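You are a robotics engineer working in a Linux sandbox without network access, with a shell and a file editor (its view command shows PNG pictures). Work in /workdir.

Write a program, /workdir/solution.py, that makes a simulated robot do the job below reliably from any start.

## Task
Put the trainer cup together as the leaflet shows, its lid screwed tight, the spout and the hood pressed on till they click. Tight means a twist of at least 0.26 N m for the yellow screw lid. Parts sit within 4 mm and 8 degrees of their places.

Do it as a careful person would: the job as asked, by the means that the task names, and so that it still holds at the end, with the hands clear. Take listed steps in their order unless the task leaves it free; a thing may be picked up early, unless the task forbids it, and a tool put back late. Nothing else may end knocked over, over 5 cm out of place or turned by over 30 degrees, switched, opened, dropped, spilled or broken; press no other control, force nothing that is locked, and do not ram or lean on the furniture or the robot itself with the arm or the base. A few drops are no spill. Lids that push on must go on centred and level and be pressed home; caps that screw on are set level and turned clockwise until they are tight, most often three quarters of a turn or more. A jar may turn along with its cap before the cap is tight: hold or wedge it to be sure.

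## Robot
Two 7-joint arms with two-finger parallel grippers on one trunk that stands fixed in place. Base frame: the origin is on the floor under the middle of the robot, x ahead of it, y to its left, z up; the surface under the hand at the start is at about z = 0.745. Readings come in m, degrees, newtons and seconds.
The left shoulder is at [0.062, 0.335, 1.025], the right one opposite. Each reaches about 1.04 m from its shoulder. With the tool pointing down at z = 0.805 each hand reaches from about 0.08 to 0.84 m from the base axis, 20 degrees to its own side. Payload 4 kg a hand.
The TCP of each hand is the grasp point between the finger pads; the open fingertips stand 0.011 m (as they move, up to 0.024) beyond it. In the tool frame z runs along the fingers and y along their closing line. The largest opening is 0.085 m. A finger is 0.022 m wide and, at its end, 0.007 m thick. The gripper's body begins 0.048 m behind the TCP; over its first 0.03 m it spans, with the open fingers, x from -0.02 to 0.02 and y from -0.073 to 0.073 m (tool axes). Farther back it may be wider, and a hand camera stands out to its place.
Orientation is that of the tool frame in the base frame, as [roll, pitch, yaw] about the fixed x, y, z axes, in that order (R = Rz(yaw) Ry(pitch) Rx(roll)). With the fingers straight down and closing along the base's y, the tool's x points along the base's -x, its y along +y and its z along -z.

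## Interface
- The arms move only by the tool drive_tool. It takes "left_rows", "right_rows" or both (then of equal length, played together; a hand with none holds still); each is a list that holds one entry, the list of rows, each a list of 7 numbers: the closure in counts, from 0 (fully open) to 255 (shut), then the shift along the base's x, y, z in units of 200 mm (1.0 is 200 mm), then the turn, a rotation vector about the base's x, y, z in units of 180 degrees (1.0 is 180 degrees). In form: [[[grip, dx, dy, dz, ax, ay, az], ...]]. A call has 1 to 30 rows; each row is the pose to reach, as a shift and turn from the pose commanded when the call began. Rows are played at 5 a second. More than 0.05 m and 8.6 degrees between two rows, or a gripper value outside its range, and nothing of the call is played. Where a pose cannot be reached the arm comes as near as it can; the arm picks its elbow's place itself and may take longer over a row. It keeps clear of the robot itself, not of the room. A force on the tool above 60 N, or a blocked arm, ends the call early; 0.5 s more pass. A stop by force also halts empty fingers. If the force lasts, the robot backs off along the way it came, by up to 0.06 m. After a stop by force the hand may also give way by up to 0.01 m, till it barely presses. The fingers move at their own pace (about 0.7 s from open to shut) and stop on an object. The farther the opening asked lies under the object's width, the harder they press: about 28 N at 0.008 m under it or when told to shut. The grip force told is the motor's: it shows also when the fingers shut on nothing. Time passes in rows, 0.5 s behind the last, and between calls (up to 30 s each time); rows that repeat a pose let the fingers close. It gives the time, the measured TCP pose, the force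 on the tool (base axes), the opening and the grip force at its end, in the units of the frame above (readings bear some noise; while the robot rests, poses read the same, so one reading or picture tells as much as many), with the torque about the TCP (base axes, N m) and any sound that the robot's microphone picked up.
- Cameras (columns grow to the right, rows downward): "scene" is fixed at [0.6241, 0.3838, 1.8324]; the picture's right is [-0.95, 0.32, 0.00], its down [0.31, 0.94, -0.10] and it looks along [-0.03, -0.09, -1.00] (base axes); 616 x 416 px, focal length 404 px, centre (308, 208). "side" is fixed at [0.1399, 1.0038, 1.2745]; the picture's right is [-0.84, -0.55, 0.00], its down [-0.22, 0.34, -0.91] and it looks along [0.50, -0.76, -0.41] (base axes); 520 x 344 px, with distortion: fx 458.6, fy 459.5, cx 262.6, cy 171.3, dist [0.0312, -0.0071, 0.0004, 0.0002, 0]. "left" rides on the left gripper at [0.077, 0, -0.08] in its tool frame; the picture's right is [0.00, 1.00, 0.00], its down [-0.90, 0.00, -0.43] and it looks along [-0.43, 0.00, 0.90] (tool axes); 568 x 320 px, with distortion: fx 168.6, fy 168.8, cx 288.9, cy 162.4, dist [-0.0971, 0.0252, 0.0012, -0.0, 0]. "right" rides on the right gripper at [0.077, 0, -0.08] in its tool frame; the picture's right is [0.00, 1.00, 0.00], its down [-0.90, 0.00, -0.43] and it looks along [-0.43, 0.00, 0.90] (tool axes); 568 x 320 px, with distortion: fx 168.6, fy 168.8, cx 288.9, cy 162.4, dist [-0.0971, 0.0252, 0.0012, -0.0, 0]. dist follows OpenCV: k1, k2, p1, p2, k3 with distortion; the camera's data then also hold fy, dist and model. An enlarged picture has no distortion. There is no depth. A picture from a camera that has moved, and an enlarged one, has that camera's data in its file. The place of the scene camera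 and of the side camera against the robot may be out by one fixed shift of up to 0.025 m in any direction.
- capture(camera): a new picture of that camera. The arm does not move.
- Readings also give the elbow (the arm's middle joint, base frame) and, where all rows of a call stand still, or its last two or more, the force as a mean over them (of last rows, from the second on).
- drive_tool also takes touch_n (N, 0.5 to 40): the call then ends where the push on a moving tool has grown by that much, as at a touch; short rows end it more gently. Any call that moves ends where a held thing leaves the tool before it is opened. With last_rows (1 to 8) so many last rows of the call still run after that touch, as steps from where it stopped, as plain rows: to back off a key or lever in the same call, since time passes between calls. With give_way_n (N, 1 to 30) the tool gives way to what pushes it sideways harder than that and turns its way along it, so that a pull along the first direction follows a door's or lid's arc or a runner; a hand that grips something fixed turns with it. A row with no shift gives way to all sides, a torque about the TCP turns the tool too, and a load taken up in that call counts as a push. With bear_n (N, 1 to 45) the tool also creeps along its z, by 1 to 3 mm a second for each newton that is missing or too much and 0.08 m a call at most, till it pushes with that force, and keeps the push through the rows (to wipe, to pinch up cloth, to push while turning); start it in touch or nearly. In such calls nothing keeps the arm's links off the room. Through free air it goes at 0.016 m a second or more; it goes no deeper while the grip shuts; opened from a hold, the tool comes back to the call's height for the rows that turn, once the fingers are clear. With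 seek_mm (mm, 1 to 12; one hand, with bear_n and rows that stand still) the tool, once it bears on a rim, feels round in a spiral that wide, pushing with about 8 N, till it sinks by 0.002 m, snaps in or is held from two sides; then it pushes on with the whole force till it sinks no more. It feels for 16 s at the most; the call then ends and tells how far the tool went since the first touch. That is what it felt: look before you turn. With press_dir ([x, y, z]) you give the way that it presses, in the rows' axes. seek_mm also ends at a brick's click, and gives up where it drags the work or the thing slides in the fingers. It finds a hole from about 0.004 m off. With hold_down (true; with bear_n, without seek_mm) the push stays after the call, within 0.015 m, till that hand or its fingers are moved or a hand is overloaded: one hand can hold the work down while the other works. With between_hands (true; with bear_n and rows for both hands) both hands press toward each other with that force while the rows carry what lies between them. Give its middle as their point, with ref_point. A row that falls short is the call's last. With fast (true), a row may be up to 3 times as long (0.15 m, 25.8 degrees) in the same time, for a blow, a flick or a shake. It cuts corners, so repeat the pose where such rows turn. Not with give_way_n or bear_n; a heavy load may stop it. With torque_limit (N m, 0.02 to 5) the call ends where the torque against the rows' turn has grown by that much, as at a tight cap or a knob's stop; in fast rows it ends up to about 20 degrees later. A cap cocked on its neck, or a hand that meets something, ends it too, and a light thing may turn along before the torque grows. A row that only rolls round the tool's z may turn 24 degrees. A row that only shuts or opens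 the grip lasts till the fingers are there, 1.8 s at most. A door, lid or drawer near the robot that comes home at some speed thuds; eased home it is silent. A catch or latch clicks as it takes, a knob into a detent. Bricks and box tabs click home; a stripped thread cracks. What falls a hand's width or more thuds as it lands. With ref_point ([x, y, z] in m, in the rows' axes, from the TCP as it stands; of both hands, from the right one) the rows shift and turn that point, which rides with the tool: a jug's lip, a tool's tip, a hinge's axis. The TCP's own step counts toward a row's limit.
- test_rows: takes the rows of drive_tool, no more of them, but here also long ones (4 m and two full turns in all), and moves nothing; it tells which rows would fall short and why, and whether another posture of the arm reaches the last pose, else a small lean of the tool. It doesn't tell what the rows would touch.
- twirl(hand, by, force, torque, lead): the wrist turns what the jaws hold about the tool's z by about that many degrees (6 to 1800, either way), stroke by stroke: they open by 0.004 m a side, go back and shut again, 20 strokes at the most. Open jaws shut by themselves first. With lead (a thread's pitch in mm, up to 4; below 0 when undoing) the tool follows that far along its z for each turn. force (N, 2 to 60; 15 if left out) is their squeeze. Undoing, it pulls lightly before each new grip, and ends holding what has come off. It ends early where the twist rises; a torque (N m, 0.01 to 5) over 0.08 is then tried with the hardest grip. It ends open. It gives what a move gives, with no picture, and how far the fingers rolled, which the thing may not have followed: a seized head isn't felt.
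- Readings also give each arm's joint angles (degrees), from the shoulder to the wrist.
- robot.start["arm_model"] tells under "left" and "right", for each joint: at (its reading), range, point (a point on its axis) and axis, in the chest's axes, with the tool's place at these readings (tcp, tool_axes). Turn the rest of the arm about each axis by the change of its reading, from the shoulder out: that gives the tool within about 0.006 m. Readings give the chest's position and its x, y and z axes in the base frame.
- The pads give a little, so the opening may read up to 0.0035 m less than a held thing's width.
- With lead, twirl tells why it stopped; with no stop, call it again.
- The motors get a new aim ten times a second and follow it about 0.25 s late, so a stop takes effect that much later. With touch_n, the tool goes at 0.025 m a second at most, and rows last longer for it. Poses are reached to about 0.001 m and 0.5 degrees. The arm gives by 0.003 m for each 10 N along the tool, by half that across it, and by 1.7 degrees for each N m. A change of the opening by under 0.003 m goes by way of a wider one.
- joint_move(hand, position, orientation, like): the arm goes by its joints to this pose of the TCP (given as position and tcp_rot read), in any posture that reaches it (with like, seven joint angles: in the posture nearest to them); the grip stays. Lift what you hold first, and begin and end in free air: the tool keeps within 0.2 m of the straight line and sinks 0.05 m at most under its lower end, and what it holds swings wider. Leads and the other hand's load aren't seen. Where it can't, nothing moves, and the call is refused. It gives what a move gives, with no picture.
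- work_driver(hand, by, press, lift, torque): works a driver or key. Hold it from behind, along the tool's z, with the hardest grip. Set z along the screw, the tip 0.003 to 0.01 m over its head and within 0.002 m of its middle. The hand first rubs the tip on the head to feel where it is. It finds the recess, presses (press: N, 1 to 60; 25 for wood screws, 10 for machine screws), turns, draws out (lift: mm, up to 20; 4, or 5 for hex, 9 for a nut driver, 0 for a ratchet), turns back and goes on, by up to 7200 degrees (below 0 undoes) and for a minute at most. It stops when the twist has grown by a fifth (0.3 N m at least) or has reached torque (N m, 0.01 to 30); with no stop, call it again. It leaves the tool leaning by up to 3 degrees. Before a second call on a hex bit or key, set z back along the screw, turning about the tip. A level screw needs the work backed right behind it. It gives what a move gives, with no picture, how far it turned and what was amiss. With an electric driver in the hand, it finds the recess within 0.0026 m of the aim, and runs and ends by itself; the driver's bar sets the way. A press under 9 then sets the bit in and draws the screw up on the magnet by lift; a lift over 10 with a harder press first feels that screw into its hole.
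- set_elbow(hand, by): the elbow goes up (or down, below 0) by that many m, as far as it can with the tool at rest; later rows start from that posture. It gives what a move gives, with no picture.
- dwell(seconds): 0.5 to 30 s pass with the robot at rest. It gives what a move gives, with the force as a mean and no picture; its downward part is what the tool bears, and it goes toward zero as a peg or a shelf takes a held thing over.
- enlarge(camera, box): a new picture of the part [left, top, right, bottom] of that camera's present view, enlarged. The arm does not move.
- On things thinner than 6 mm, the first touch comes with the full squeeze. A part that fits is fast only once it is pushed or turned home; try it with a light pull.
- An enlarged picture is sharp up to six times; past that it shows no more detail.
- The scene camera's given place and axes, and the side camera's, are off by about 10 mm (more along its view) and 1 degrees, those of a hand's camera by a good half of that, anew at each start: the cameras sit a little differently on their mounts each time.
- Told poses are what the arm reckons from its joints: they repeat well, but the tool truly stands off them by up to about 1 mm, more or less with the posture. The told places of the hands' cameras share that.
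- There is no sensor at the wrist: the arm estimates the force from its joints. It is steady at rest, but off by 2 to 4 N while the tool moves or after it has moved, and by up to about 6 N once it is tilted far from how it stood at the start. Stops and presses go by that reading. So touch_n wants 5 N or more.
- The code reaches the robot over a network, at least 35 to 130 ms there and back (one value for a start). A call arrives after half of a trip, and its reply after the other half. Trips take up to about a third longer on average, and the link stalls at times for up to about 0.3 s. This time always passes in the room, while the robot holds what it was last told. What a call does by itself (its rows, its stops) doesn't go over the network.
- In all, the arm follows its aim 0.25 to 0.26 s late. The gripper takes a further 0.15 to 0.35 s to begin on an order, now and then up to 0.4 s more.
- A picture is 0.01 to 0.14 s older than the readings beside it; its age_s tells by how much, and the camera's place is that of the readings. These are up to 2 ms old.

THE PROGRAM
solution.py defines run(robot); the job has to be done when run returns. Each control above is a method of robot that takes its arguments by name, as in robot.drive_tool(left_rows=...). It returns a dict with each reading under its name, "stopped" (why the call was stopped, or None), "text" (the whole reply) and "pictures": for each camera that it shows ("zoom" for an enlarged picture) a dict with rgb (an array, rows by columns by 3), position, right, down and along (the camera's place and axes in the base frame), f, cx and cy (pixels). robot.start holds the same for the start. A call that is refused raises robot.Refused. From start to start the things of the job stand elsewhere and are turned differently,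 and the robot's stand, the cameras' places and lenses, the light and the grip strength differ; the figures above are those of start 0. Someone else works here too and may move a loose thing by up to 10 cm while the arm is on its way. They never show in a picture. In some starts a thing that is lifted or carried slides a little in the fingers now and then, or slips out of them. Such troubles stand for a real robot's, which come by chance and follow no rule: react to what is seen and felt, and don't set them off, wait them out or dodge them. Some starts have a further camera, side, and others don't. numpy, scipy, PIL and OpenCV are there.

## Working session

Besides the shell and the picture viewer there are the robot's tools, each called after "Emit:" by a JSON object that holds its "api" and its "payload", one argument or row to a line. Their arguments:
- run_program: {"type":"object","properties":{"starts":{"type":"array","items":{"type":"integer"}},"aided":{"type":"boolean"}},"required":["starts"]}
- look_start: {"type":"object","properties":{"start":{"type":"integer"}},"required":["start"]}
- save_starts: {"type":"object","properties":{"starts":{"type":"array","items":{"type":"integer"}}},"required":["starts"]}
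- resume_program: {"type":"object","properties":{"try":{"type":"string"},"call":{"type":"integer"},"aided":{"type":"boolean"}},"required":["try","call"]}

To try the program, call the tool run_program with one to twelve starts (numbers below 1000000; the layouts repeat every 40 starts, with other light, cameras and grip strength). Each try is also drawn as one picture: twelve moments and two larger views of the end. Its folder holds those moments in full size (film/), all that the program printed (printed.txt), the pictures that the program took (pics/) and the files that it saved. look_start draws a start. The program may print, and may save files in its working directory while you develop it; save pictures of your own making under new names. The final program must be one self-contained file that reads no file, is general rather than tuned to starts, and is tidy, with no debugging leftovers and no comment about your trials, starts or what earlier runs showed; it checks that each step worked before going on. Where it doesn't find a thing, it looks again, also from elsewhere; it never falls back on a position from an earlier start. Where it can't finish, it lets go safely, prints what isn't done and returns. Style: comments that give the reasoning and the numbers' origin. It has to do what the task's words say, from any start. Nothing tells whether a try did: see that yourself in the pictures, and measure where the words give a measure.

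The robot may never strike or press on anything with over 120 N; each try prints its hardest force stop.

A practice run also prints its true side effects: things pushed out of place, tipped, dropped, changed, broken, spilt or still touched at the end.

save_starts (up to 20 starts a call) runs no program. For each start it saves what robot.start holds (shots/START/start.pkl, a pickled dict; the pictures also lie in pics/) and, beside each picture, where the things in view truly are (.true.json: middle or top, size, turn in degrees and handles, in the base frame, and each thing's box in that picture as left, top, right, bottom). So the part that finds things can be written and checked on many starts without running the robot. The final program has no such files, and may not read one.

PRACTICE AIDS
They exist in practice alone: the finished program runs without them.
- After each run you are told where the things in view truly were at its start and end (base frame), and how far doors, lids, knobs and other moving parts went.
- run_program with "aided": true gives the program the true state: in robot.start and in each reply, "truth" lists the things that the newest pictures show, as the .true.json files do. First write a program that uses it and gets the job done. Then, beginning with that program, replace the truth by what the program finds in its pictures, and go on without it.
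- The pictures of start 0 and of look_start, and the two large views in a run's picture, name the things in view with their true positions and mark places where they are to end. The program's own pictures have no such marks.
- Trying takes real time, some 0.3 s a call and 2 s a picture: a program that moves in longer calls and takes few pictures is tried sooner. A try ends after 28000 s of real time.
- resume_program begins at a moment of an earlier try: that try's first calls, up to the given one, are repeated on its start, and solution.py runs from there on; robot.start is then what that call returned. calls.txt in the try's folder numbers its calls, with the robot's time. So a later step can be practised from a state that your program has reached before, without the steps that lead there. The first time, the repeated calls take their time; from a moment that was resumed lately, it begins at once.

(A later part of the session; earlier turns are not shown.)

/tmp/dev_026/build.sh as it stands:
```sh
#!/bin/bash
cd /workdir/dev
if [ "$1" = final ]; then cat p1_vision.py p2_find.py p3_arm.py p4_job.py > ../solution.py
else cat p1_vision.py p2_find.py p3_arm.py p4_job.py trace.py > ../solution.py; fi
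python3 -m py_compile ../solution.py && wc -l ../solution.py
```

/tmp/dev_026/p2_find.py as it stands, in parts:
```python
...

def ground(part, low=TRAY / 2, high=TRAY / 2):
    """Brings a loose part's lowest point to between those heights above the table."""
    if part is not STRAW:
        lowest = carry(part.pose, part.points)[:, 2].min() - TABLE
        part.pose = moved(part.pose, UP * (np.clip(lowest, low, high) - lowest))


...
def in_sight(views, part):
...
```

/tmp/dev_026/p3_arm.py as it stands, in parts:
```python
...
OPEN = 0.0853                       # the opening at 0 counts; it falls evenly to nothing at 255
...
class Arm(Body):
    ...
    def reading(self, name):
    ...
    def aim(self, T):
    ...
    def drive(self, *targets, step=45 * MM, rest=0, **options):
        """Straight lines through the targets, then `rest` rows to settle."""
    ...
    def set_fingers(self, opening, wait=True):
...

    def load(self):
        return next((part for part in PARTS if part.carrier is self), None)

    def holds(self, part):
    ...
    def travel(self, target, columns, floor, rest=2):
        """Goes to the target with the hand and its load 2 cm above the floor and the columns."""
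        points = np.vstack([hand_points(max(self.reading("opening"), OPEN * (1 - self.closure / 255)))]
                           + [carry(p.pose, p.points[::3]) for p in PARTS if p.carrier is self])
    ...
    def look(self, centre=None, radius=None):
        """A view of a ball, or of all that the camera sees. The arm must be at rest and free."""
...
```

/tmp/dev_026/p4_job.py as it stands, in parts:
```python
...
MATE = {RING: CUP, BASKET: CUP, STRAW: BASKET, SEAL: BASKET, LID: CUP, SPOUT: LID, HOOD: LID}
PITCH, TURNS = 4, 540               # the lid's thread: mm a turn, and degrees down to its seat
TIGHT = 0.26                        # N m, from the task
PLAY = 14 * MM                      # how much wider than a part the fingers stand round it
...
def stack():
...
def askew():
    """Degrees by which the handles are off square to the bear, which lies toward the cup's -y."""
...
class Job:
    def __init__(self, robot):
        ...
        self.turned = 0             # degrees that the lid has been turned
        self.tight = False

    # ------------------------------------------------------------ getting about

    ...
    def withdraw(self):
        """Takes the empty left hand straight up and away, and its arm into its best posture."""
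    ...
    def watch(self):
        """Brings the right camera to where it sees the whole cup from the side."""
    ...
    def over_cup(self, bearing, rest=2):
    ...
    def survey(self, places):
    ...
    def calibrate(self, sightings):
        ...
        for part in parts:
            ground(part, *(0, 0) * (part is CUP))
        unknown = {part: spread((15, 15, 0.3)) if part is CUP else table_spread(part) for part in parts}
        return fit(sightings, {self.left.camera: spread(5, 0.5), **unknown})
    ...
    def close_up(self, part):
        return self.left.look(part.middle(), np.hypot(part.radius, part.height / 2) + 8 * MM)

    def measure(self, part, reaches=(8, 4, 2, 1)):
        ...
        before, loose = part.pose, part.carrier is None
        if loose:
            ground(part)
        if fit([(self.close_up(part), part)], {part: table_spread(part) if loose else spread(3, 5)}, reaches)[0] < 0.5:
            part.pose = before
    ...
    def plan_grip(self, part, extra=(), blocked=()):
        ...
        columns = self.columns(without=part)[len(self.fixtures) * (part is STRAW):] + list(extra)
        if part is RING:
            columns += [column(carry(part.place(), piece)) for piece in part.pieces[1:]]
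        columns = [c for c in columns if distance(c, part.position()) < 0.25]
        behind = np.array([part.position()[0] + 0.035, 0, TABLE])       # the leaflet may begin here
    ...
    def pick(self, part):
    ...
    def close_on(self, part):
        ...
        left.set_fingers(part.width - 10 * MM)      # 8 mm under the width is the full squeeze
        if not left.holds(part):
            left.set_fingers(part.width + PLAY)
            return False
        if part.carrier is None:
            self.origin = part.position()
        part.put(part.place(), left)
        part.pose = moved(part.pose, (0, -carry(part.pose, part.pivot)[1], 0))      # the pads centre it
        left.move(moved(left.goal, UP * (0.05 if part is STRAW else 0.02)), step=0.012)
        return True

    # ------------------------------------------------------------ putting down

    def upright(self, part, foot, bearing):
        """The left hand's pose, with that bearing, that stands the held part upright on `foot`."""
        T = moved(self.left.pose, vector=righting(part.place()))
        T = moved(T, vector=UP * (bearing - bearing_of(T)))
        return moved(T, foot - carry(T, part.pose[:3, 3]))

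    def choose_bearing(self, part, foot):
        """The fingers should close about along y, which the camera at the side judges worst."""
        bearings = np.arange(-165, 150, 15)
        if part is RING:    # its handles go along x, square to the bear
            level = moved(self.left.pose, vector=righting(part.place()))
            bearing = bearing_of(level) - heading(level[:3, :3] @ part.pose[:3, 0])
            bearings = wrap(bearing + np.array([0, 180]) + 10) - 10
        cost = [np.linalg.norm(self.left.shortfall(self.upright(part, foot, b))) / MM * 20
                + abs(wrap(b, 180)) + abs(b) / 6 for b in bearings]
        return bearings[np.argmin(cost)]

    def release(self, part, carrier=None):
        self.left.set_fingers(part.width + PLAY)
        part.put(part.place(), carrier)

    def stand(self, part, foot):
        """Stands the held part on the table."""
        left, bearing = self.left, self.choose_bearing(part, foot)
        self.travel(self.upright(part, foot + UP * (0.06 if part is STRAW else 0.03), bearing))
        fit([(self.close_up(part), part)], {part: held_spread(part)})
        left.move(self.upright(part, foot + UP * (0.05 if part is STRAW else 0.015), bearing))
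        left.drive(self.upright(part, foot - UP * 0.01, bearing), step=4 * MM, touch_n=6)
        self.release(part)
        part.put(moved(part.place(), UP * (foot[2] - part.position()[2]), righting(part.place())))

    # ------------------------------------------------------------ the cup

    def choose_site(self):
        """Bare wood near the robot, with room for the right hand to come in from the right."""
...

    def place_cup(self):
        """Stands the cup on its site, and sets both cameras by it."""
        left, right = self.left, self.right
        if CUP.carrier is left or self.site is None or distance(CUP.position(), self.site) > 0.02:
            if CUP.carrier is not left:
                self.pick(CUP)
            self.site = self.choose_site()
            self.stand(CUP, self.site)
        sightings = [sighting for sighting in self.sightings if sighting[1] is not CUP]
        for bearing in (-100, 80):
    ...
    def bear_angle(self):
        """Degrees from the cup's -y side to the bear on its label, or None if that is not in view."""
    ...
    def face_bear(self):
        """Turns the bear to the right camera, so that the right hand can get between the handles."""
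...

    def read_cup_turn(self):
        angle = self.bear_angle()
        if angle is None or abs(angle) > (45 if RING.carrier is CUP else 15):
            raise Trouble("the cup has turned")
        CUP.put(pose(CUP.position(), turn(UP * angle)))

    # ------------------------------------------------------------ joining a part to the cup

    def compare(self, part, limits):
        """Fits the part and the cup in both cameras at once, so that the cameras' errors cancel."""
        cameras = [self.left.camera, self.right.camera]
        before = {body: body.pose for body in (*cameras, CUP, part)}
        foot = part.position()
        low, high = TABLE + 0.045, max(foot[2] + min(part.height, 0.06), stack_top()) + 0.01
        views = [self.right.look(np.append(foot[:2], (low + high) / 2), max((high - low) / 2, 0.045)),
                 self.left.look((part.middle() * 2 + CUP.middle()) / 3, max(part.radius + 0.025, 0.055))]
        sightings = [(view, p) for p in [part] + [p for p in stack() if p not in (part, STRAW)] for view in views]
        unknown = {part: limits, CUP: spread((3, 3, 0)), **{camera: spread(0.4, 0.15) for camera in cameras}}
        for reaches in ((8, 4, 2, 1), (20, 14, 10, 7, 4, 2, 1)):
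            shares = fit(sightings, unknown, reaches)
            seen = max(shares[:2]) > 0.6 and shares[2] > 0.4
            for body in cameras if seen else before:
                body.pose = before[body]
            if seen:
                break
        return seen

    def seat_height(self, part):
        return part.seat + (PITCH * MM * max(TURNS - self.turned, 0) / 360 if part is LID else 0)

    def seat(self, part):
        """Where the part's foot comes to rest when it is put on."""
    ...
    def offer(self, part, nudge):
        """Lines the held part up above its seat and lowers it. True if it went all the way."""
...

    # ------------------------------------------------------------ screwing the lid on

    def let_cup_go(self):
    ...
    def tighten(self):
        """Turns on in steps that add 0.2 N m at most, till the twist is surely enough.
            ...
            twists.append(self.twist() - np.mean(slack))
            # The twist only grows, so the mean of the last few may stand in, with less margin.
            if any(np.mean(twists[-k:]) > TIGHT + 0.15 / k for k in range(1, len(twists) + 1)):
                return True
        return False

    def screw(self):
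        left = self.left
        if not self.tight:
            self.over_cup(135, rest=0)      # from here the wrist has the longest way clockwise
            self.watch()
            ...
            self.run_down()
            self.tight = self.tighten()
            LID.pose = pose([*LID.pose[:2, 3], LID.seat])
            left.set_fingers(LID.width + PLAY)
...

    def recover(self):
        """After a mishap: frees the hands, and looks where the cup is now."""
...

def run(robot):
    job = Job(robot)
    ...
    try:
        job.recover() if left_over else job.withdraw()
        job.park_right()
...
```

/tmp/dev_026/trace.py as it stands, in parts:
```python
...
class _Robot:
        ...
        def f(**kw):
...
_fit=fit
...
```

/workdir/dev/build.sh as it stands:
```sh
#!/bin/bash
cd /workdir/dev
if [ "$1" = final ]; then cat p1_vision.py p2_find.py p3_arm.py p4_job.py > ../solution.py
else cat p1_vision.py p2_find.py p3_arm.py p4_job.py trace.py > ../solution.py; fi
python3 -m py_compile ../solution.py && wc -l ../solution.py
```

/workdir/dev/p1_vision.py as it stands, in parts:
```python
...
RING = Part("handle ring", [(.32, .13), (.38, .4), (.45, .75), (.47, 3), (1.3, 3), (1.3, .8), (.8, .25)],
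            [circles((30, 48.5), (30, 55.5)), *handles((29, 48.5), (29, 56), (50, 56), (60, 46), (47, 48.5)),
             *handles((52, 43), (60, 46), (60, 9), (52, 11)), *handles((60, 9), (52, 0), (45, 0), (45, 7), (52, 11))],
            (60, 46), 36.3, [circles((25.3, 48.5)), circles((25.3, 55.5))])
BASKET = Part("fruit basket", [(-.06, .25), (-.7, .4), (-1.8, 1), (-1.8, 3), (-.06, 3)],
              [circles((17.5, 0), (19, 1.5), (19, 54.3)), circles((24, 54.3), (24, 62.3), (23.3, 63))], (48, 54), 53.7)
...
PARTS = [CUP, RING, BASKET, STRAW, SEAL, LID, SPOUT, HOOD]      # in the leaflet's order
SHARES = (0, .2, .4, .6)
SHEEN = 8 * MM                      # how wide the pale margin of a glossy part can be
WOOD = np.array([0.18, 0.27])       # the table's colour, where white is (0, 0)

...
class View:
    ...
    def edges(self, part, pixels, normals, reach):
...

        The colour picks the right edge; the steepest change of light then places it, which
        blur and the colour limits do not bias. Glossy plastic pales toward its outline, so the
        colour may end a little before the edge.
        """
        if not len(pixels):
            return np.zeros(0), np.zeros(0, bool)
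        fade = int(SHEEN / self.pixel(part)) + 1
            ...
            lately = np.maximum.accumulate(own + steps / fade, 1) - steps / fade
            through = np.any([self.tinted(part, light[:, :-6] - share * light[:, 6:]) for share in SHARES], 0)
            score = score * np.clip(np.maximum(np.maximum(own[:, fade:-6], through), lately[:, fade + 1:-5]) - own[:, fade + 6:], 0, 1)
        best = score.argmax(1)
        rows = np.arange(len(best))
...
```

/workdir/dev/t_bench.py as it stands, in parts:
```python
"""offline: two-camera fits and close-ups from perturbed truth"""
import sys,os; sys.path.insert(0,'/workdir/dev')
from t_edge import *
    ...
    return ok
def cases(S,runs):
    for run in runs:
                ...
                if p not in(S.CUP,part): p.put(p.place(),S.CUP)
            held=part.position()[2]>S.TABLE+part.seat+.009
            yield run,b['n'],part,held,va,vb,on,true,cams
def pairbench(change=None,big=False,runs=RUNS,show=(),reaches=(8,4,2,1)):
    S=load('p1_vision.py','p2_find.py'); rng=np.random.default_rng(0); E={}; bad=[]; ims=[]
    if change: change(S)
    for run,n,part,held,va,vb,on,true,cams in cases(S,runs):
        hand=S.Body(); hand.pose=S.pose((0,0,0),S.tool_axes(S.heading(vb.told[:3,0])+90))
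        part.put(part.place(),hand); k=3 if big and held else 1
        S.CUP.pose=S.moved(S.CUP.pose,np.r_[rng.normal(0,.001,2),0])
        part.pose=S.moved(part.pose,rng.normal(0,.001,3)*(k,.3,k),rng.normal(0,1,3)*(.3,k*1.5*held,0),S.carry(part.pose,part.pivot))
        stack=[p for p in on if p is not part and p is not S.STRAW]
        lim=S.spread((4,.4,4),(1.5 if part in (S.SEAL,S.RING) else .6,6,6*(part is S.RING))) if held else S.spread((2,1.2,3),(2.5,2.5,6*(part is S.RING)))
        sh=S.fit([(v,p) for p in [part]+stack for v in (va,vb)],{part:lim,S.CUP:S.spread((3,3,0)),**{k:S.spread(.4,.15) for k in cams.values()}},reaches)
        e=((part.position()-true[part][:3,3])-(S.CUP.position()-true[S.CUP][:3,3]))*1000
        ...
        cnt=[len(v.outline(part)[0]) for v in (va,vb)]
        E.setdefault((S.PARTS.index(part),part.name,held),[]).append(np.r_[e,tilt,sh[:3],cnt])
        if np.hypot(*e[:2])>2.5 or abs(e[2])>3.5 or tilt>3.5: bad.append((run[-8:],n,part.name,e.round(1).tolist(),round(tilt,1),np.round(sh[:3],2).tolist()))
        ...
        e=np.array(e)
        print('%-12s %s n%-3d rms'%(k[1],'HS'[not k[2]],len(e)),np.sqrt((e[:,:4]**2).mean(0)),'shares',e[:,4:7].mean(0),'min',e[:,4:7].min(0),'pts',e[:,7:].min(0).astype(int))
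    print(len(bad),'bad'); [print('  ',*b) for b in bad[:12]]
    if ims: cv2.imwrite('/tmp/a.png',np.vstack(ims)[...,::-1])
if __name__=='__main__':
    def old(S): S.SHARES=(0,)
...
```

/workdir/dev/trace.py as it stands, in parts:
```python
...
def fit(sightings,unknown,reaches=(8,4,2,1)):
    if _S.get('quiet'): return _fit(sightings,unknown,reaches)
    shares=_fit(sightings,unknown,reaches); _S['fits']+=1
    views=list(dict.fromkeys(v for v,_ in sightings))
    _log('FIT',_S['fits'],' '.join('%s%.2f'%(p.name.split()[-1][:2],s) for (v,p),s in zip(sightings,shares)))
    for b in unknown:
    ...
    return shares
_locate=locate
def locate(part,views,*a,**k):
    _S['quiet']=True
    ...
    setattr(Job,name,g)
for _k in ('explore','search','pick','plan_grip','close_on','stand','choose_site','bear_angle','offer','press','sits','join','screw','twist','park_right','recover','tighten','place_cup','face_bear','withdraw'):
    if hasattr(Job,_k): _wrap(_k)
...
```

View /tmp/a.png

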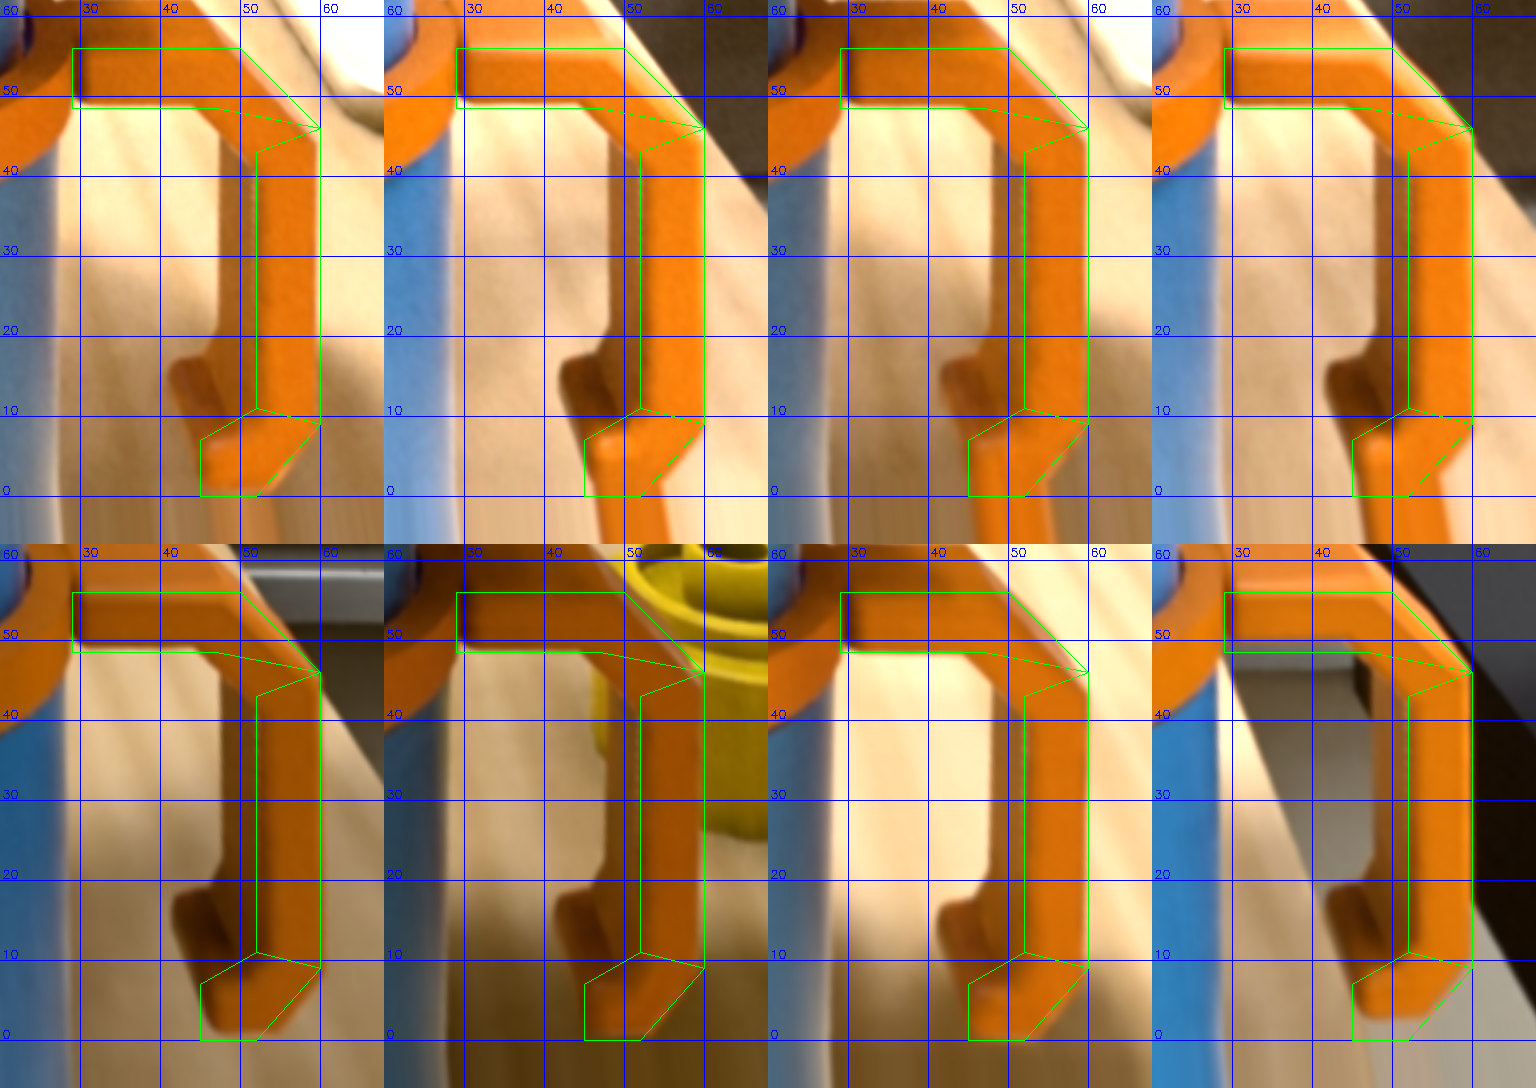

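```bash
cd /workdir && cat > dev/t_ring.py <<'E'
import sys; sys.path.insert(0,'/workdir/dev')
from t_bench import *
from scipy.optimize import least_squares
from scipy.spatial import cKDTree
S=load('p1_vision.py','p2_find.py')
def shape(q):
    w,zt,zb,xo,xi,x1,z1,x4,z3,z2,x2,x3,zf,z4,x5,r,b0,b1,rb=q
    H=lambda *o:[np.array([(s*x,y,z) for x,z in o for y in(-w,w)])*1e-3 for s in(1,-1)]
    S.RING.pieces=[S.circles((r,b0),(r,b1)),*H((29,zb),(29,zt),(x1,zt),(x4,zb)),*H((x1,zt),(x4,zb),(xi,z3),(xo,z1)),*H((xi,z3),(xo,z1),(xo,z2),(xi,z4)),*H((xo,z2),(xi,z4),(x5,zf),(x3,zf),(x3,0),(x2,0))]
    S.RING.bore=[S.circles((rb,b0)),S.circles((rb,b1))]
q=np.array([7.5,56,49,60,53,48,44,45,41,10,53,46.5,7,11,50,30,49,56,25.3])
for it in range(3):
    shape(q); D=[]; SH=[]
    for run,n,part,held,va,vb,on,true,cams in cases(S,RUNS):
        if part is S.RING:
            sh=S.fit([(v,p) for p in (S.RING,S.CUP) for v in (va,vb)],{S.CUP:S.spread((3,3,0)),S.RING:S.spread(3,(2,2,4)),**{k:S.spread(.4,.15) for k in cams.values()}},(4,2,1)); SH.append(sh[:2])
            if held and len(D)>24: continue
            for v in (va,vb):
                p,uv,nn=v.outline(S.RING); o,seen=v.edges(S.RING,uv,nn,int(.002/v.pixel(S.RING))+2)
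                D.append((v,v.camera.pose.copy(),S.RING.place(),(uv+nn*o[:,None])[seen]))
    print('shares',np.mean(SH,0),np.min(SH,0))
    for p in S.PARTS: p.known=False
    def res(x):
        shape(x); out=[]
        for v,c,T,e in D:
            v.camera.pose=c; S.RING.put(T); f=v.fingers; v.fingers=f[:1]; p,uv,nn=v.outline(S.RING); v.fingers=f
            k=cKDTree(uv).query(e)[1]; out.append(((e-uv[k])*nn[k]).sum(1)*v.pixel(S.RING)*1000)
        return np.concatenate(out+[(x-q)*.5])
    q=least_squares(res,q,loss='cauchy',f_scale=.5,diff_step=.01,max_nfev=5).x; print(q.round(1))
E
time python3 dev/t_ring.py
```

```text
shares [0.65 0.72] [0.58 0.54]
[ 7.6 56.  48.6 60.  52.4 48.2 44.2 44.1 40.7  8.8 55.  46.   4.7 10.9 50.  30.  48.6 56.3 25.2]
shares [0.94 0.76] [0.84 0.6 ]
[ 7.9 55.9 48.6 59.9 52.5 48.4 44.4 44.1 40.4  8.7 54.2 46.   4.4 10.1 50.  30.  48.4 56.4 25.2]
shares [0.95 0.79] [0.92 0.61]
[ 8.2 55.8 48.7 59.9 52.6 48.5 44.5 44.  40.5  8.5 53.7 46.   4.7  9.4 50.  30.  48.4 56.4 25.2]
real	1m8.756s
user	1m9.107s
sys	0m0.709s
```

```bash
cd /workdir && python3 - <<'E'
s=open('dev/p1_vision.py').read()
old=s[s.index('            [circles((30, 48.5), (30, 55.5))'):s.index('BASKET = Part(')]
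s=s.replace(old,'''            [circles((30, 48.5), (30, 56.3)), *handles((29, 48.6), (29, 56), (48.4, 56), (44, 48.6)),
             *handles((48.4, 56), (44, 48.6), (52.5, 40.5), (60, 44.4)), *handles((52.5, 40.5), (60, 44.4), (60, 8.5), (52.5, 9.5)),
             *handles((60, 8.5), (52.5, 9.5), (46, 4.6), (46, 0), (54, 0))],
            (60, 46), 36.3, [circles((25.2, 48.5)), circles((25.2, 56.3))])
''')
s=s.replace('''SHARES = (0, .2, .4, .6)
SHEEN = 8 * MM                      # how wide the pale margin of a glossy part can be
''','''SHEEN = 8 * MM                      # how wide the pale margin of a glossy part can be
''')
old=s[s.index('        The colour picks the right edge;'):s.index('        if not len(pixels):')]
s=s.replace(old,'''        The colour picks the right edge; the steepest change of light then places it, which
        blur and the colour limits do not bias. Glossy plastic pales toward its outline, so the
        colour may end a little before the edge. The cup and the hood let light through, so
        their colour may show only once some share of the background is taken away.
        """
''')
old=s[s.index('            through = np.any('):s.index('        best = score.argmax(1)')]
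s=s.replace(old,'''            through = np.any([self.tinted(part, light[:, :-6] - share * light[:, 6:]) for share in (0, .2, .4, .6)], 0)
            score = score * np.clip(np.maximum(through, lately[:, fade + 1:-5]) - own[:, fade + 6:], 0, 1)
''')
s+='''

# Ways a part may have slid in the fingers: along the tool's x and z (mm), and round its y (degrees).
SLIDES = sorted(((x, z, swing) for x in (0, 6, -6) for z in (0, 7, -7, 14) for swing in (0, 5, -5, 11, -11)
                 if not (x and z)), key=np.linalg.norm)


def refit(sightings, unknown, part):
    """Fits from the believed poses and then, till the first three sightings agree, from slid ones.

    Returns their shares in the best fit.
    """
    before, best = {body: body.pose for body in unknown}, (-1, None, None)
    for (x, z, swing), reaches in [((0, 0, 0), (4, 2, 1))] + [(slide, (10, 6, 3, 1.5, 1)) for slide in SLIDES]:
        for body, T in before.items():
            body.pose = T
        part.pose = moved(part.pose, (x * MM, 0, z * MM), (0, swing, 0), carry(part.pose, part.pivot))
        shares = fit(sightings, unknown, reaches)[:3]
        if sum(shares) > best[0] + 0.1:         # a rival must be clearly better
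            best = sum(shares), shares, {body: body.pose for body in unknown}
        if min(best[1][:2]) > 0.65 and best[1][2] > 0.5:
            break
    for body, T in best[2].items():
        body.pose = T
    return best[1]
'''
open('dev/p1_vision.py','w').write(s)
s=open('dev/t_bench.py').read()
s=s.replace("sh=S.fit([(v,p) for p in [part]+stack for v in (va,vb)],{part:lim,S.CUP:S.spread((3,3,0)),**{k:S.spread(.4,.15) for k in cams.values()}},reaches)",
"t0=time.time(); sh=S.refit([(v,p) for p in [part]+stack for v in (va,vb)],{part:lim,S.CUP:S.spread((3,3,0)),**{k:S.spread(.4,.15) for k in cams.values()}},part); t0=time.time()-t0")
s=s.replace("np.r_[e,tilt,sh[:3],cnt]","np.r_[e,tilt,sh[:3],cnt,t0]").replace("e[:,7:].min(0).astype(int))","e[:,7:9].min(0).astype(int),'t %.1f'%e[:,9].mean())")
s=s.replace("S.spread((2,1.2,3),(2.5,2.5,6*(part is S.RING)))","S.spread((2,1.2,3),(*[.5 if part is S.STRAW else 2.5]*2,6*(part is S.RING)))").replace("rng.normal(0,1,3)*(.3,k*1.5*held,0)","rng.normal(0,1,3)*(.3,k*1.5*held,0)")
s=s[:s.index("if __name__")]+"if __name__=='__main__': pairbench(big=sys.argv[1]=='big')\n"
s=s.replace("k=3 if big and held else 1","k=4 if big and held else 1")
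s=s.replace("            held=part.position()[2]>S.TABLE+part.seat+.009\n","            held=part.position()[2]>S.TABLE+part.seat+.009\n            if only and held!=(only=='H'): continue\n").replace("def cases(S,runs):","def cases(S,runs,only=None):").replace("in cases(S,runs):","in cases(S,runs,'H' if big else None):")
open('dev/t_bench.py','w').write(s)
E
(python3 dev/t_bench.py small > /tmp/o1.txt 2>&1 &) ; time timeout 570 python3 dev/t_bench.py big > /tmp/o2.txt 2>&1; cat /tmp/o1.txt /tmp/o2.txt
```

```text
handle ring  H n20  rms [0.47 0.67 1.02 0.7 ] shares [0.94 0.83 0.96] min [0.8  0.7  0.89] pts [337 230] t 0.2
fruit basket H n30  rms [0.5  0.47 0.69 0.41] shares [0.89 0.86 0.87] min [0.75 0.65 0.69] pts [90 88] t 0.2
straw        H n20  rms [0.56 0.47 0.75 0.42] shares [0.86 0.96 0.84] min [0.64 0.88 0.71] pts [53 83] t 0.8
seal ring    H n15  rms [0.34 0.36 0.35 1.06] shares [0.95 0.94 0.8 ] min [0.84 0.89 0.65] pts [ 46 149] t 0.3
screw lid    H n20  rms [0.44 0.5  0.99 0.44] shares [0.95 0.9  0.84] min [0.86 0.83 0.65] pts [74 84] t 0.3
spout        H n18  rms [0.48 0.44 0.55 1.04] shares [0.88 0.89 0.9 ] min [0.71 0.65 0.7 ] pts [43 36] t 1.0
hood         H n17  rms [0.55 0.41 0.75 0.92] shares [0.91 0.72 0.92] min [0.69 0.45 0.81] pts [45 76] t 3.1
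0 bad
real	1m50.721s
user	1m50.201s
sys	0m0.335s
```

```bash
cd /workdir && sleep 20; cat /tmp/o1.txt; grep -n "heard" runs/02[36]*/trace.txt | sed 's/.*heard/heard/' | sort | uniq -c; grep -h "stopped in row" runs/026*/trace.txt | sed 's/.*): //' | cut -c1-50 | sort | uniq -c; for r in runs/026*; do grep -n "snap" $r/trace.txt | cut -c1-110; done
```

```text
handle ring  S n10  rms [0.59 0.49 0.36 0.33] shares [0.95 0.78 0.87] min [0.91 0.66 0.75] pts [281 124] t 0.1
handle ring  H n20  rms [0.45 0.65 1.03 0.69] shares [0.95 0.82 0.96] min [0.88 0.7  0.9 ] pts [338 229] t 0.1
fruit basket S n10  rms [0.38 0.51 0.74 0.4 ] shares [0.99 0.99 0.76] min [0.97 0.96 0.66] pts [65 75] t 0.2
fruit basket H n30  rms [0.52 0.46 0.69 0.4 ] shares [0.9  0.87 0.86] min [0.74 0.71 0.64] pts [90 86] t 0.2
straw        S n10  rms [0.48 1.27 0.29 0.6 ] shares [0.83 0.87 0.75] min [0.77 0.74 0.62] pts [54 66] t 0.2
straw        H n20  rms [0.57 0.46 0.64 0.44] shares [0.86 0.96 0.84] min [0.67 0.84 0.71] pts [52 83] t 0.2
seal ring    S n10  rms [0.4  0.38 0.39 0.7 ] shares [1.   0.97 0.74] min [0.97 0.93 0.52] pts [40 92] t 0.2
seal ring    H n15  rms [0.35 0.34 0.34 0.95] shares [0.94 0.94 0.8 ] min [0.73 0.89 0.67] pts [ 46 149] t 0.3
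screw lid    S n36  rms [0.23 0.53 0.26 0.73] shares [0.94 0.97 0.88] min [0.84 0.87 0.55] pts [150 150] t 0.2
screw lid    H n20  rms [0.45 0.5  0.97 0.49] shares [0.96 0.9  0.83] min [0.9  0.82 0.55] pts [74 83] t 0.3
spout        S n11  rms [0.21 0.14 0.33 0.94] shares [0.88 0.98 0.87] min [0.86 0.8  0.61] pts [54 44] t 0.3
spout        H n18  rms [0.48 0.45 0.54 0.96] shares [0.87 0.9  0.9 ] min [0.73 0.62 0.71] pts [44 35] t 0.7
hood         S n7   rms [0.18 0.31 0.55 0.68] shares [0.75 0.98 0.89] min [0.62 0.95 0.72] pts [ 68 100] t 1.8
hood         H n17  rms [0.57 0.38 0.65 0.81] shares [0.91 0.73 0.92] min [0.71 0.49 0.82] pts [44 75] t 3.0
0 bad
      1 heard: pop', 'stops so far: 1, the hardest at 68 N']
     17 heard: snap']
     72 the force on the tool changed by as much as was as
      3 the force on the tool passed its limit at 60 N (th
      3 the force on the tool passed its limit at 68 N (th
      3 the force on the tool passed its limit at 86 N (th
      3 the held thing left the tool; the commanded pose i
451: 401.3 #254    . drive l 5 {'touch_n': 6} [282.2 212.9 917.8] o10.5 g28 F [-2.   0.1 -0.4] q [ 12   3 -17 
415: 340.2 #232    . drive l 5 {'touch_n': 6} [283.8 211.4 918.5] o10.9 g26 F [0.5 1.9 1. ] q [ 16   4 -15 130
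462: 365.8 #254    . drive l 10 {'touch_n': 6} [283.7 213.7 907.7] o53.7 g21 F [0.1 1.5 1.7] q [ 16   5 -12 13
465: 419.9 #260    . drive l 5 {'touch_n': 6} [295.7 215.1 918.2] o11.2 g34 F [1.1 0.  2. ] q [ 15   4 -12 130
544: 456.6 #295    . drive l 10 {'touch_n': 6} [298.  216.1 905.8] o53.2 g29 F [0.5 0.1 2.3] q [ 16  13  -7 12
421: 340.1 #228    . drive l 5 {'touch_n': 6} [282.8 148.8 918.9] o10.4 g28 F [-0.3  0.8 -0.4] q [ 25   9 -16 
468: 367.4 #250    . drive l 10 {'touch_n': 6} [282.7 150.3 908.6] o54.1 g26 F [-0.1  1.   0. ] q [ 25   9 -15
462: 396.8 #255    . drive l 5 {'touch_n': 6} [396.4 206.5 918.2] o11.2 g42 F [-0.6  0.9  0.9] q [ 15  16  -8 
508: 422.4 #276    . drive l 10 {'touch_n': 6} [398.6 208.3 908.3] o53.6 g34 F [-0.7  0.6  0.6] q [ 15  18  -6
460: 372.0 #257    . drive l 5 {'touch_n': 6} [384.1 187.2 918.7] o11.3 g33 F [ 1.5 -0.9  0. ] q [ 17  15  -9 
506: 398.3 #278    . drive l 10 {'touch_n': 6} [380.3 188.3 910. ] o53.1 g27 F [ 1.  -1.   0.4] q [ 35   8   2
539: 420.4 #291    . drive l 5 {'touch_n': 6} [381.8 212.  917.5] o10.4 g43 F [0.9 0.4 0.5] q [ 13  14  -9 117
585: 447.2 #312    . drive l 10 {'touch_n': 6} [382.2 212.5 908.4] o53.6 g38 F [-0.3  0.3  1.4] q [ 17  10  -7
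426: 373.1 #235    . drive l 5 {'touch_n': 6} [274.8 208.8 918.1] o11.1 g26 F [ 0.1 -0.5  0.4] q [ 16   3 -17 
507: 423.3 #274    . drive l 10 {'touch_n': 6} [275.4 210.7 907.7] o53.1 g21 F [0.7 0.5 0.4] q [ 18   4 -13 13
```

```bash
cd /workdir && python3 - <<'E'
s=open('dev/p1_vision.py').read()
s=s.replace("        if min(best[1][:2]) > 0.65 and best[1][2] > 0.5:\n","        if best[0] > 2.1 and min(best[1]) > 0.48:\n")
open('dev/p1_vision.py','w').write(s)

s=open('dev/p4_job.py').read()
def rep(a,b,count=1):
    global s
    assert s.count(a)==count,(a,s.count(a)); s=s.replace(a,b)
def between(a,b): return s[s.index(a):s.index(b)]

rep('''PITCH, TURNS = 4, 540 ''','''# How far short of its seat (mm) the hand may be stopped. The fingertips may meet the cup first, and
# the loose parts then drop in by themselves; a part that misses its hole stops much higher.
SHORT = {RING: 8, BASKET: 15, STRAW: 15, SEAL: 4, LID: 3.5, SPOUT: 8, HOOD: 8}
PITCH, TURNS = 4, 540 ''')
rep('''        self.tight = False

''','''        self.fast = set()           # parts that are screwed tight or have clicked

''')
rep('''            ground(part, *(0, 0) * (part is CUP))
''','''            ground(part, 0 if part is CUP else TRAY / 2)
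''')
rep('''        if loose:
            ground(part)
''','''        if loose:
            ground(part, TRAY / 2)
''')
rep("np.hypot(part.radius, part.height / 2) + 8 * MM","part.size + 8 * MM")
rep(between('''    def stand(self, part, foot):''','''    # ------------------------------------------------------------ the cup'''),'''    def stand(self, part, foot):
        """Stands the held part on the table."""
        bearing = self.choose_bearing(part, foot)
        self.travel(self.upright(part, foot + UP * (0.05 if part is STRAW else 0.025), bearing))
        self.left.drive(self.upright(part, foot - UP * 0.015, bearing), step=4 * MM, touch_n=6)
        self.release(part)
        part.put(moved(part.place(), UP * (foot[2] - part.position()[2])))

''')
rep(between('''    def place_cup(self):''','''        sightings = [sighting for sighting in self.sightings'''),'''    def place_cup(self):
        """Stands the cup on its site, and sets both cameras by it."""
        left, right = self.left, self.right
        if CUP.carrier is left or self.site is None or distance(CUP.position(), self.site) > 0.03:
            if CUP.carrier is not left:
                self.pick(CUP)
            self.site = self.choose_site()
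            self.stand(CUP, self.site)
''')
rep(between('''    def read_cup_turn(self):''','''    # ------------------------------------------------------------ joining'''),'''    def read_cup_turn(self):
        """False if the bear is too far round the side to be read well."""
        angle = self.bear_angle()
        if angle is not None:
            CUP.put(pose(CUP.position(), turn(UP * angle)))
        return angle is not None and abs(angle) < 15

    def find_cup(self):
        """Finds the cup again, with all that is on it, by the colour of its topmost part."""
        top, before = [part for part in stack() if part is not STRAW][-1], CUP.pose
        x, y = CUP.position()[:2]
        grid = level_grid((x - 0.15, y - 0.15), (x + 0.15, y + 0.15), 2 * MM, carry(top.place(), top.pivot)[2])
        for place in (((x + 0.14, y + 0.03), 0), ((x + 0.08, y + 0.12), 60)):
            view = self.survey([place])[0]
            patch = view.at(view.mask(top), grid) > 0.5
            if patch.sum() < 30:
                continue
            centre = np.append(np.median(grid[patch], 0)[:2], TABLE)
            view, fits = self.left.look(centre + UP * 0.07, 0.10), []
            for yaw in (0, 15, -15, 30, -30, 45, -45, 60, -60, 75, -75, 90) if RING.carrier is CUP else [0]:
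                CUP.put(pose(centre, turn(UP * yaw) @ before[:3, :3]))
                shares = fit(in_sight([view], top) + in_sight([view], RING) * (RING.carrier is CUP) or [(view, CUP)],
                             {CUP: spread((15, 15, 0), (0, 0, 8))}, (20, 12, 6, 3, 1.5))
                fits.append((np.mean(shares), CUP.pose))
            share, CUP.pose = max(fits, key=lambda choice: choice[0])
            if share > 0.5:
                return True
        CUP.pose = before
        return False

''')
rep(between('''        unknown = {part: limits, CUP: spread((3, 3, 0))''','''    def seat_height'''),'''        unknown = {part: limits, CUP: spread((3, 3, 0), (0, 0, 0 if part is RING else 3)),
                   **{camera: spread(0.4, 0.15) for camera in cameras}}
        side, above, cup = refit(sightings, unknown, part)
        seen = side > 0.5 and above > 0.3 and cup > 0.4
        for body in cameras if seen else before:
            body.pose = before[body]
        return seen

''')
rep('''        if part is RING:
            self.read_cup_turn()
        for look''','''        if part is RING and not self.read_cup_turn():
            raise Trouble("the cup has turned")
        for look''')
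rep(between('''        if not left.holds(part):
            raise Trouble(f"the {part.name} has left the fingers")''','''    # ------------------------------------------------------------ screwing'''),'''        if not left.holds(part):
            raise Trouble(f"the {part.name} has left the fingers")
        down = left.pose[2, 3] - home[2, 3] < SHORT[part] * MM
        return self.press(part, down) if part in (SPOUT, HOOD) else down

    def press(self, part, down):
        """Presses a part that is down on its seat harder and harder, till it clicks."""
        left = self.left
        for force in (12, 20, 28):
            if down and not left.clicked:
                left.drive(left.goal, rest=4, bear_n=force)
        if left.clicked:
            self.fast.add(part)
        left.drive(left.pose)
        return left.clicked

    def sits(self, part):
        """Whether the part, let go, is in its place: well within the task's 4 mm and 8 degrees."""
        self.over_cup(self.left.bearing)
        self.watch()
        if part in (RING, LID):
            self.read_cup_turn()
        tilt = 0.5 if part is STRAW else 2.5     # only the straw's top shows, and its collar lies flat
        seen = self.compare(part, spread((2, 1.2, 3), (tilt, tilt, 6 if part is RING else 0)))
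        miss, slack = part.position() - self.seat(part), 1.6 if part in self.fast else 1
        return (seen and np.hypot(*miss[:2]) < 3 * MM * slack and abs(miss[2]) < 2.5 * MM * slack
                and lean(part.place()) < 4 * slack and (part is not RING or abs(askew()) < 5))

    def join(self, part):
        if part.carrier is CUP and self.sits(part):
            return
        if part in self.fast:       # pulling at it would lift the whole cup
            raise Trouble(f"the {part.name} has clicked, but is not seen in its place")
        if part.carrier is not self.left:
            if part is RING and RING.carrier is None:
                self.watch()
                self.face_bear()
            self.pick(part)
        # Further tries are shifted along y, which the cameras judge worst.
        if not any(self.offer(part, np.array([0, nudge * MM, 0])) for nudge in (0, 1.2, -1.2, 2.4, -2.4)):
            raise Trouble(f"the {part.name} does not go on")
        self.release(part, CUP)
        if part in self.fast:
            part.put(pose(self.seat(part)), CUP)
        if not self.sits(part):
            raise Trouble(f"the {part.name} does not sit right")

''')
rep('''            # The twist only grows, so the mean of the last few may stand in, with less margin.
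            if any(np.mean(twists[-k:]) > TIGHT + 0.15 / k for k in range(1, len(twists) + 1)):
                return True
        return False
''','''            # The twist only grows, so the mean of the last few stands in; more of them need less margin.
            if any(np.mean(twists[-k:]) > TIGHT + 0.2 / k for k in range(2, len(twists) + 1)):
                return True
        return len(twists) >= 5 and np.mean(twists[-5:]) > TIGHT
''')
rep('''        if not self.tight:
            self.over_cup(135''','''        if LID not in self.fast:
            self.over_cup(135''')
rep('''            self.tight = self.tighten()
''','''            if self.tighten():
                self.fast.add(LID)
''')
rep('''        if not self.tight:
            raise''','''        if LID not in self.fast:
            raise''')
rep(between('''    def recover(self):''','''def run(robot):'''),'''    def recover(self, let_go):
        """After a mishap: gets both hands clear, and looks where the cup is now."""
        left, part = self.left, self.left.load()
        left.aim(left.pose)
        self.right.aim(self.right.pose)
        if part and not left.holds(part):
            part.put(pose([*part.position()[:2], TABLE]))
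        elif part in self.fast:
            self.release(part, CUP)
        elif part and let_go:
            left.drive(moved(left.goal, UP * 0.02), step=0.01)
            self.stand(part, self.origin)
        elif not part and left.reading("opening") > left.asked() + 3 * MM:
            left.set_fingers(left.reading("opening") + PLAY)
        self.let_cup_go()
        self.withdraw()
        if self.site is not None and CUP.carrier is None and not left.load():
            self.find_cup()

    def steps(self):
        yield "finding the parts", self.explore
        yield "standing the cup", self.place_cup
        for part in PARTS[1:]:
            yield f"putting on the {part.name}", lambda part=part: self.join(part)
            if part is LID:
                yield "tightening the lid", self.screw

    def work(self):
        """Takes each step, up to five times. Returns the names of the steps that are not done."""
        steps = list(self.steps())
        for index, (name, step) in enumerate(steps):
            for attempt in range(5):
                try:
                    if attempt:     # a first mishap is no reason to give up a good grip
                        self.recover(let_go=attempt > 1 and self.left.load() is not STRAW)
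                    step()
                    break
                except (Trouble, self.robot.Refused) as trouble:
                    print(f"While {name}: {trouble}.")
            else:
                return [name for name, _ in steps[index:]]
        return []


''')
rep("job.recover() if left_over","job.recover(let_go=True) if left_over")
open('dev/p4_job.py','w').write(s)

s=open('dev/p3_arm.py').read()
rep('''    def load(self):''','''    def asked(self):
        return OPEN * (1 - self.closure / 255)

    def load(self):''')
rep("OPEN * (1 - self.closure / 255)))]","self.asked()))]")
open('dev/p3_arm.py','w').write(s)

s=open('dev/p2_find.py').read()
rep('''def ground(part, low=TRAY / 2, high=TRAY / 2):
    """Brings a loose part's lowest point to between those heights above the table."""
''','''def ground(part, *heights):
    """Brings a loose part's lowest point to a height above the table, or to between two."""
''')
rep("np.clip(lowest, low, high)","np.clip(lowest, min(heights), max(heights))")
open('dev/p2_find.py','w').write(s)

s=open('dev/trace.py').read()
rep('''_locate=locate
''','''_refit=refit
def refit(sightings,unknown,part):
    _S['quiet']=True; t0=_tm.time()
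    try: r=_refit(sightings,unknown,part)
    finally: _S['quiet']=False
    _report(sightings,unknown,r,' %.1fs'%(_tm.time()-t0)); return r
_locate=locate
''')
rep('''    shares=_fit(sightings,unknown,reaches); _S['fits']+=1
''','''    return _report(sightings,unknown,_fit(sightings,unknown,reaches))
def _report(sightings,unknown,shares,note=''):
    _S['fits']+=1
''')
rep("zip(sightings,shares)))","zip(sightings,shares))+note)")
rep("'face_bear','withdraw'","'face_bear','withdraw','find_cup'")
open('dev/trace.py','w').write(s)
E
dev/build.sh; grep -n "def face_bear" -A24 dev/p4_job.py
```

```text
1458 ../solution.py
349:    def face_bear(self):
350-        """Turns the bear to the right camera, so that the right hand can get between the handles."""
351-        left = self.left
352-        for _ in range(7):
353-            angle = self.bear_angle()
354-            if angle is not None and abs(angle) < 4:
355-                return
356-            angle = 150 if angle is None else angle
357-            grip = grip_pose(CUP, angle / 2 - 10)
358-            left.set_fingers(CUP.width + PLAY, wait=False)
359-            if left.pose[2, 3] > grip[2, 3] + 0.01:
360-                self.over_cup(bearing_of(grip), rest=0)
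361-                if left.drive(grip, step=5 * MM, rest=1, touch_n=6):
362-                    raise Trouble("the left hand cannot get round the cup")
363-            else:
364-                left.roll(bearing_of(grip) - left.bearing)
365-            left.set_fingers(CUP.width - 10 * MM)
366-            left.roll(-angle)
367-            left.set_fingers(CUP.width + PLAY)
368-        raise Trouble("the cup's bear label was not found")
369-
370-    def read_cup_turn(self):
371-        """False if the bear is too far round the side to be read well."""
372-        angle = self.bear_angle()
373-        if angle is not None:
```

```bash
cd /workdir && python3 - <<'E'
s=open('dev/p4_job.py').read()
a='''        if part and not left.holds(part):
            part.put(pose([*part.position()[:2], TABLE]))
'''
b='''        if part and not left.holds(part):       # it has slipped out, over the cup perhaps onto it
            if part is not CUP and distance(part.position(), CUP.position()) < 0.02:
                part.put(pose(self.seat(part)), CUP)
            else:
                part.put(pose([*part.position()[:2], TABLE]))
'''
assert a in s; open('dev/p4_job.py','w').write(s.replace(a,b))
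E
dev/build.sh
```

```text
1461 ../solution.py
```

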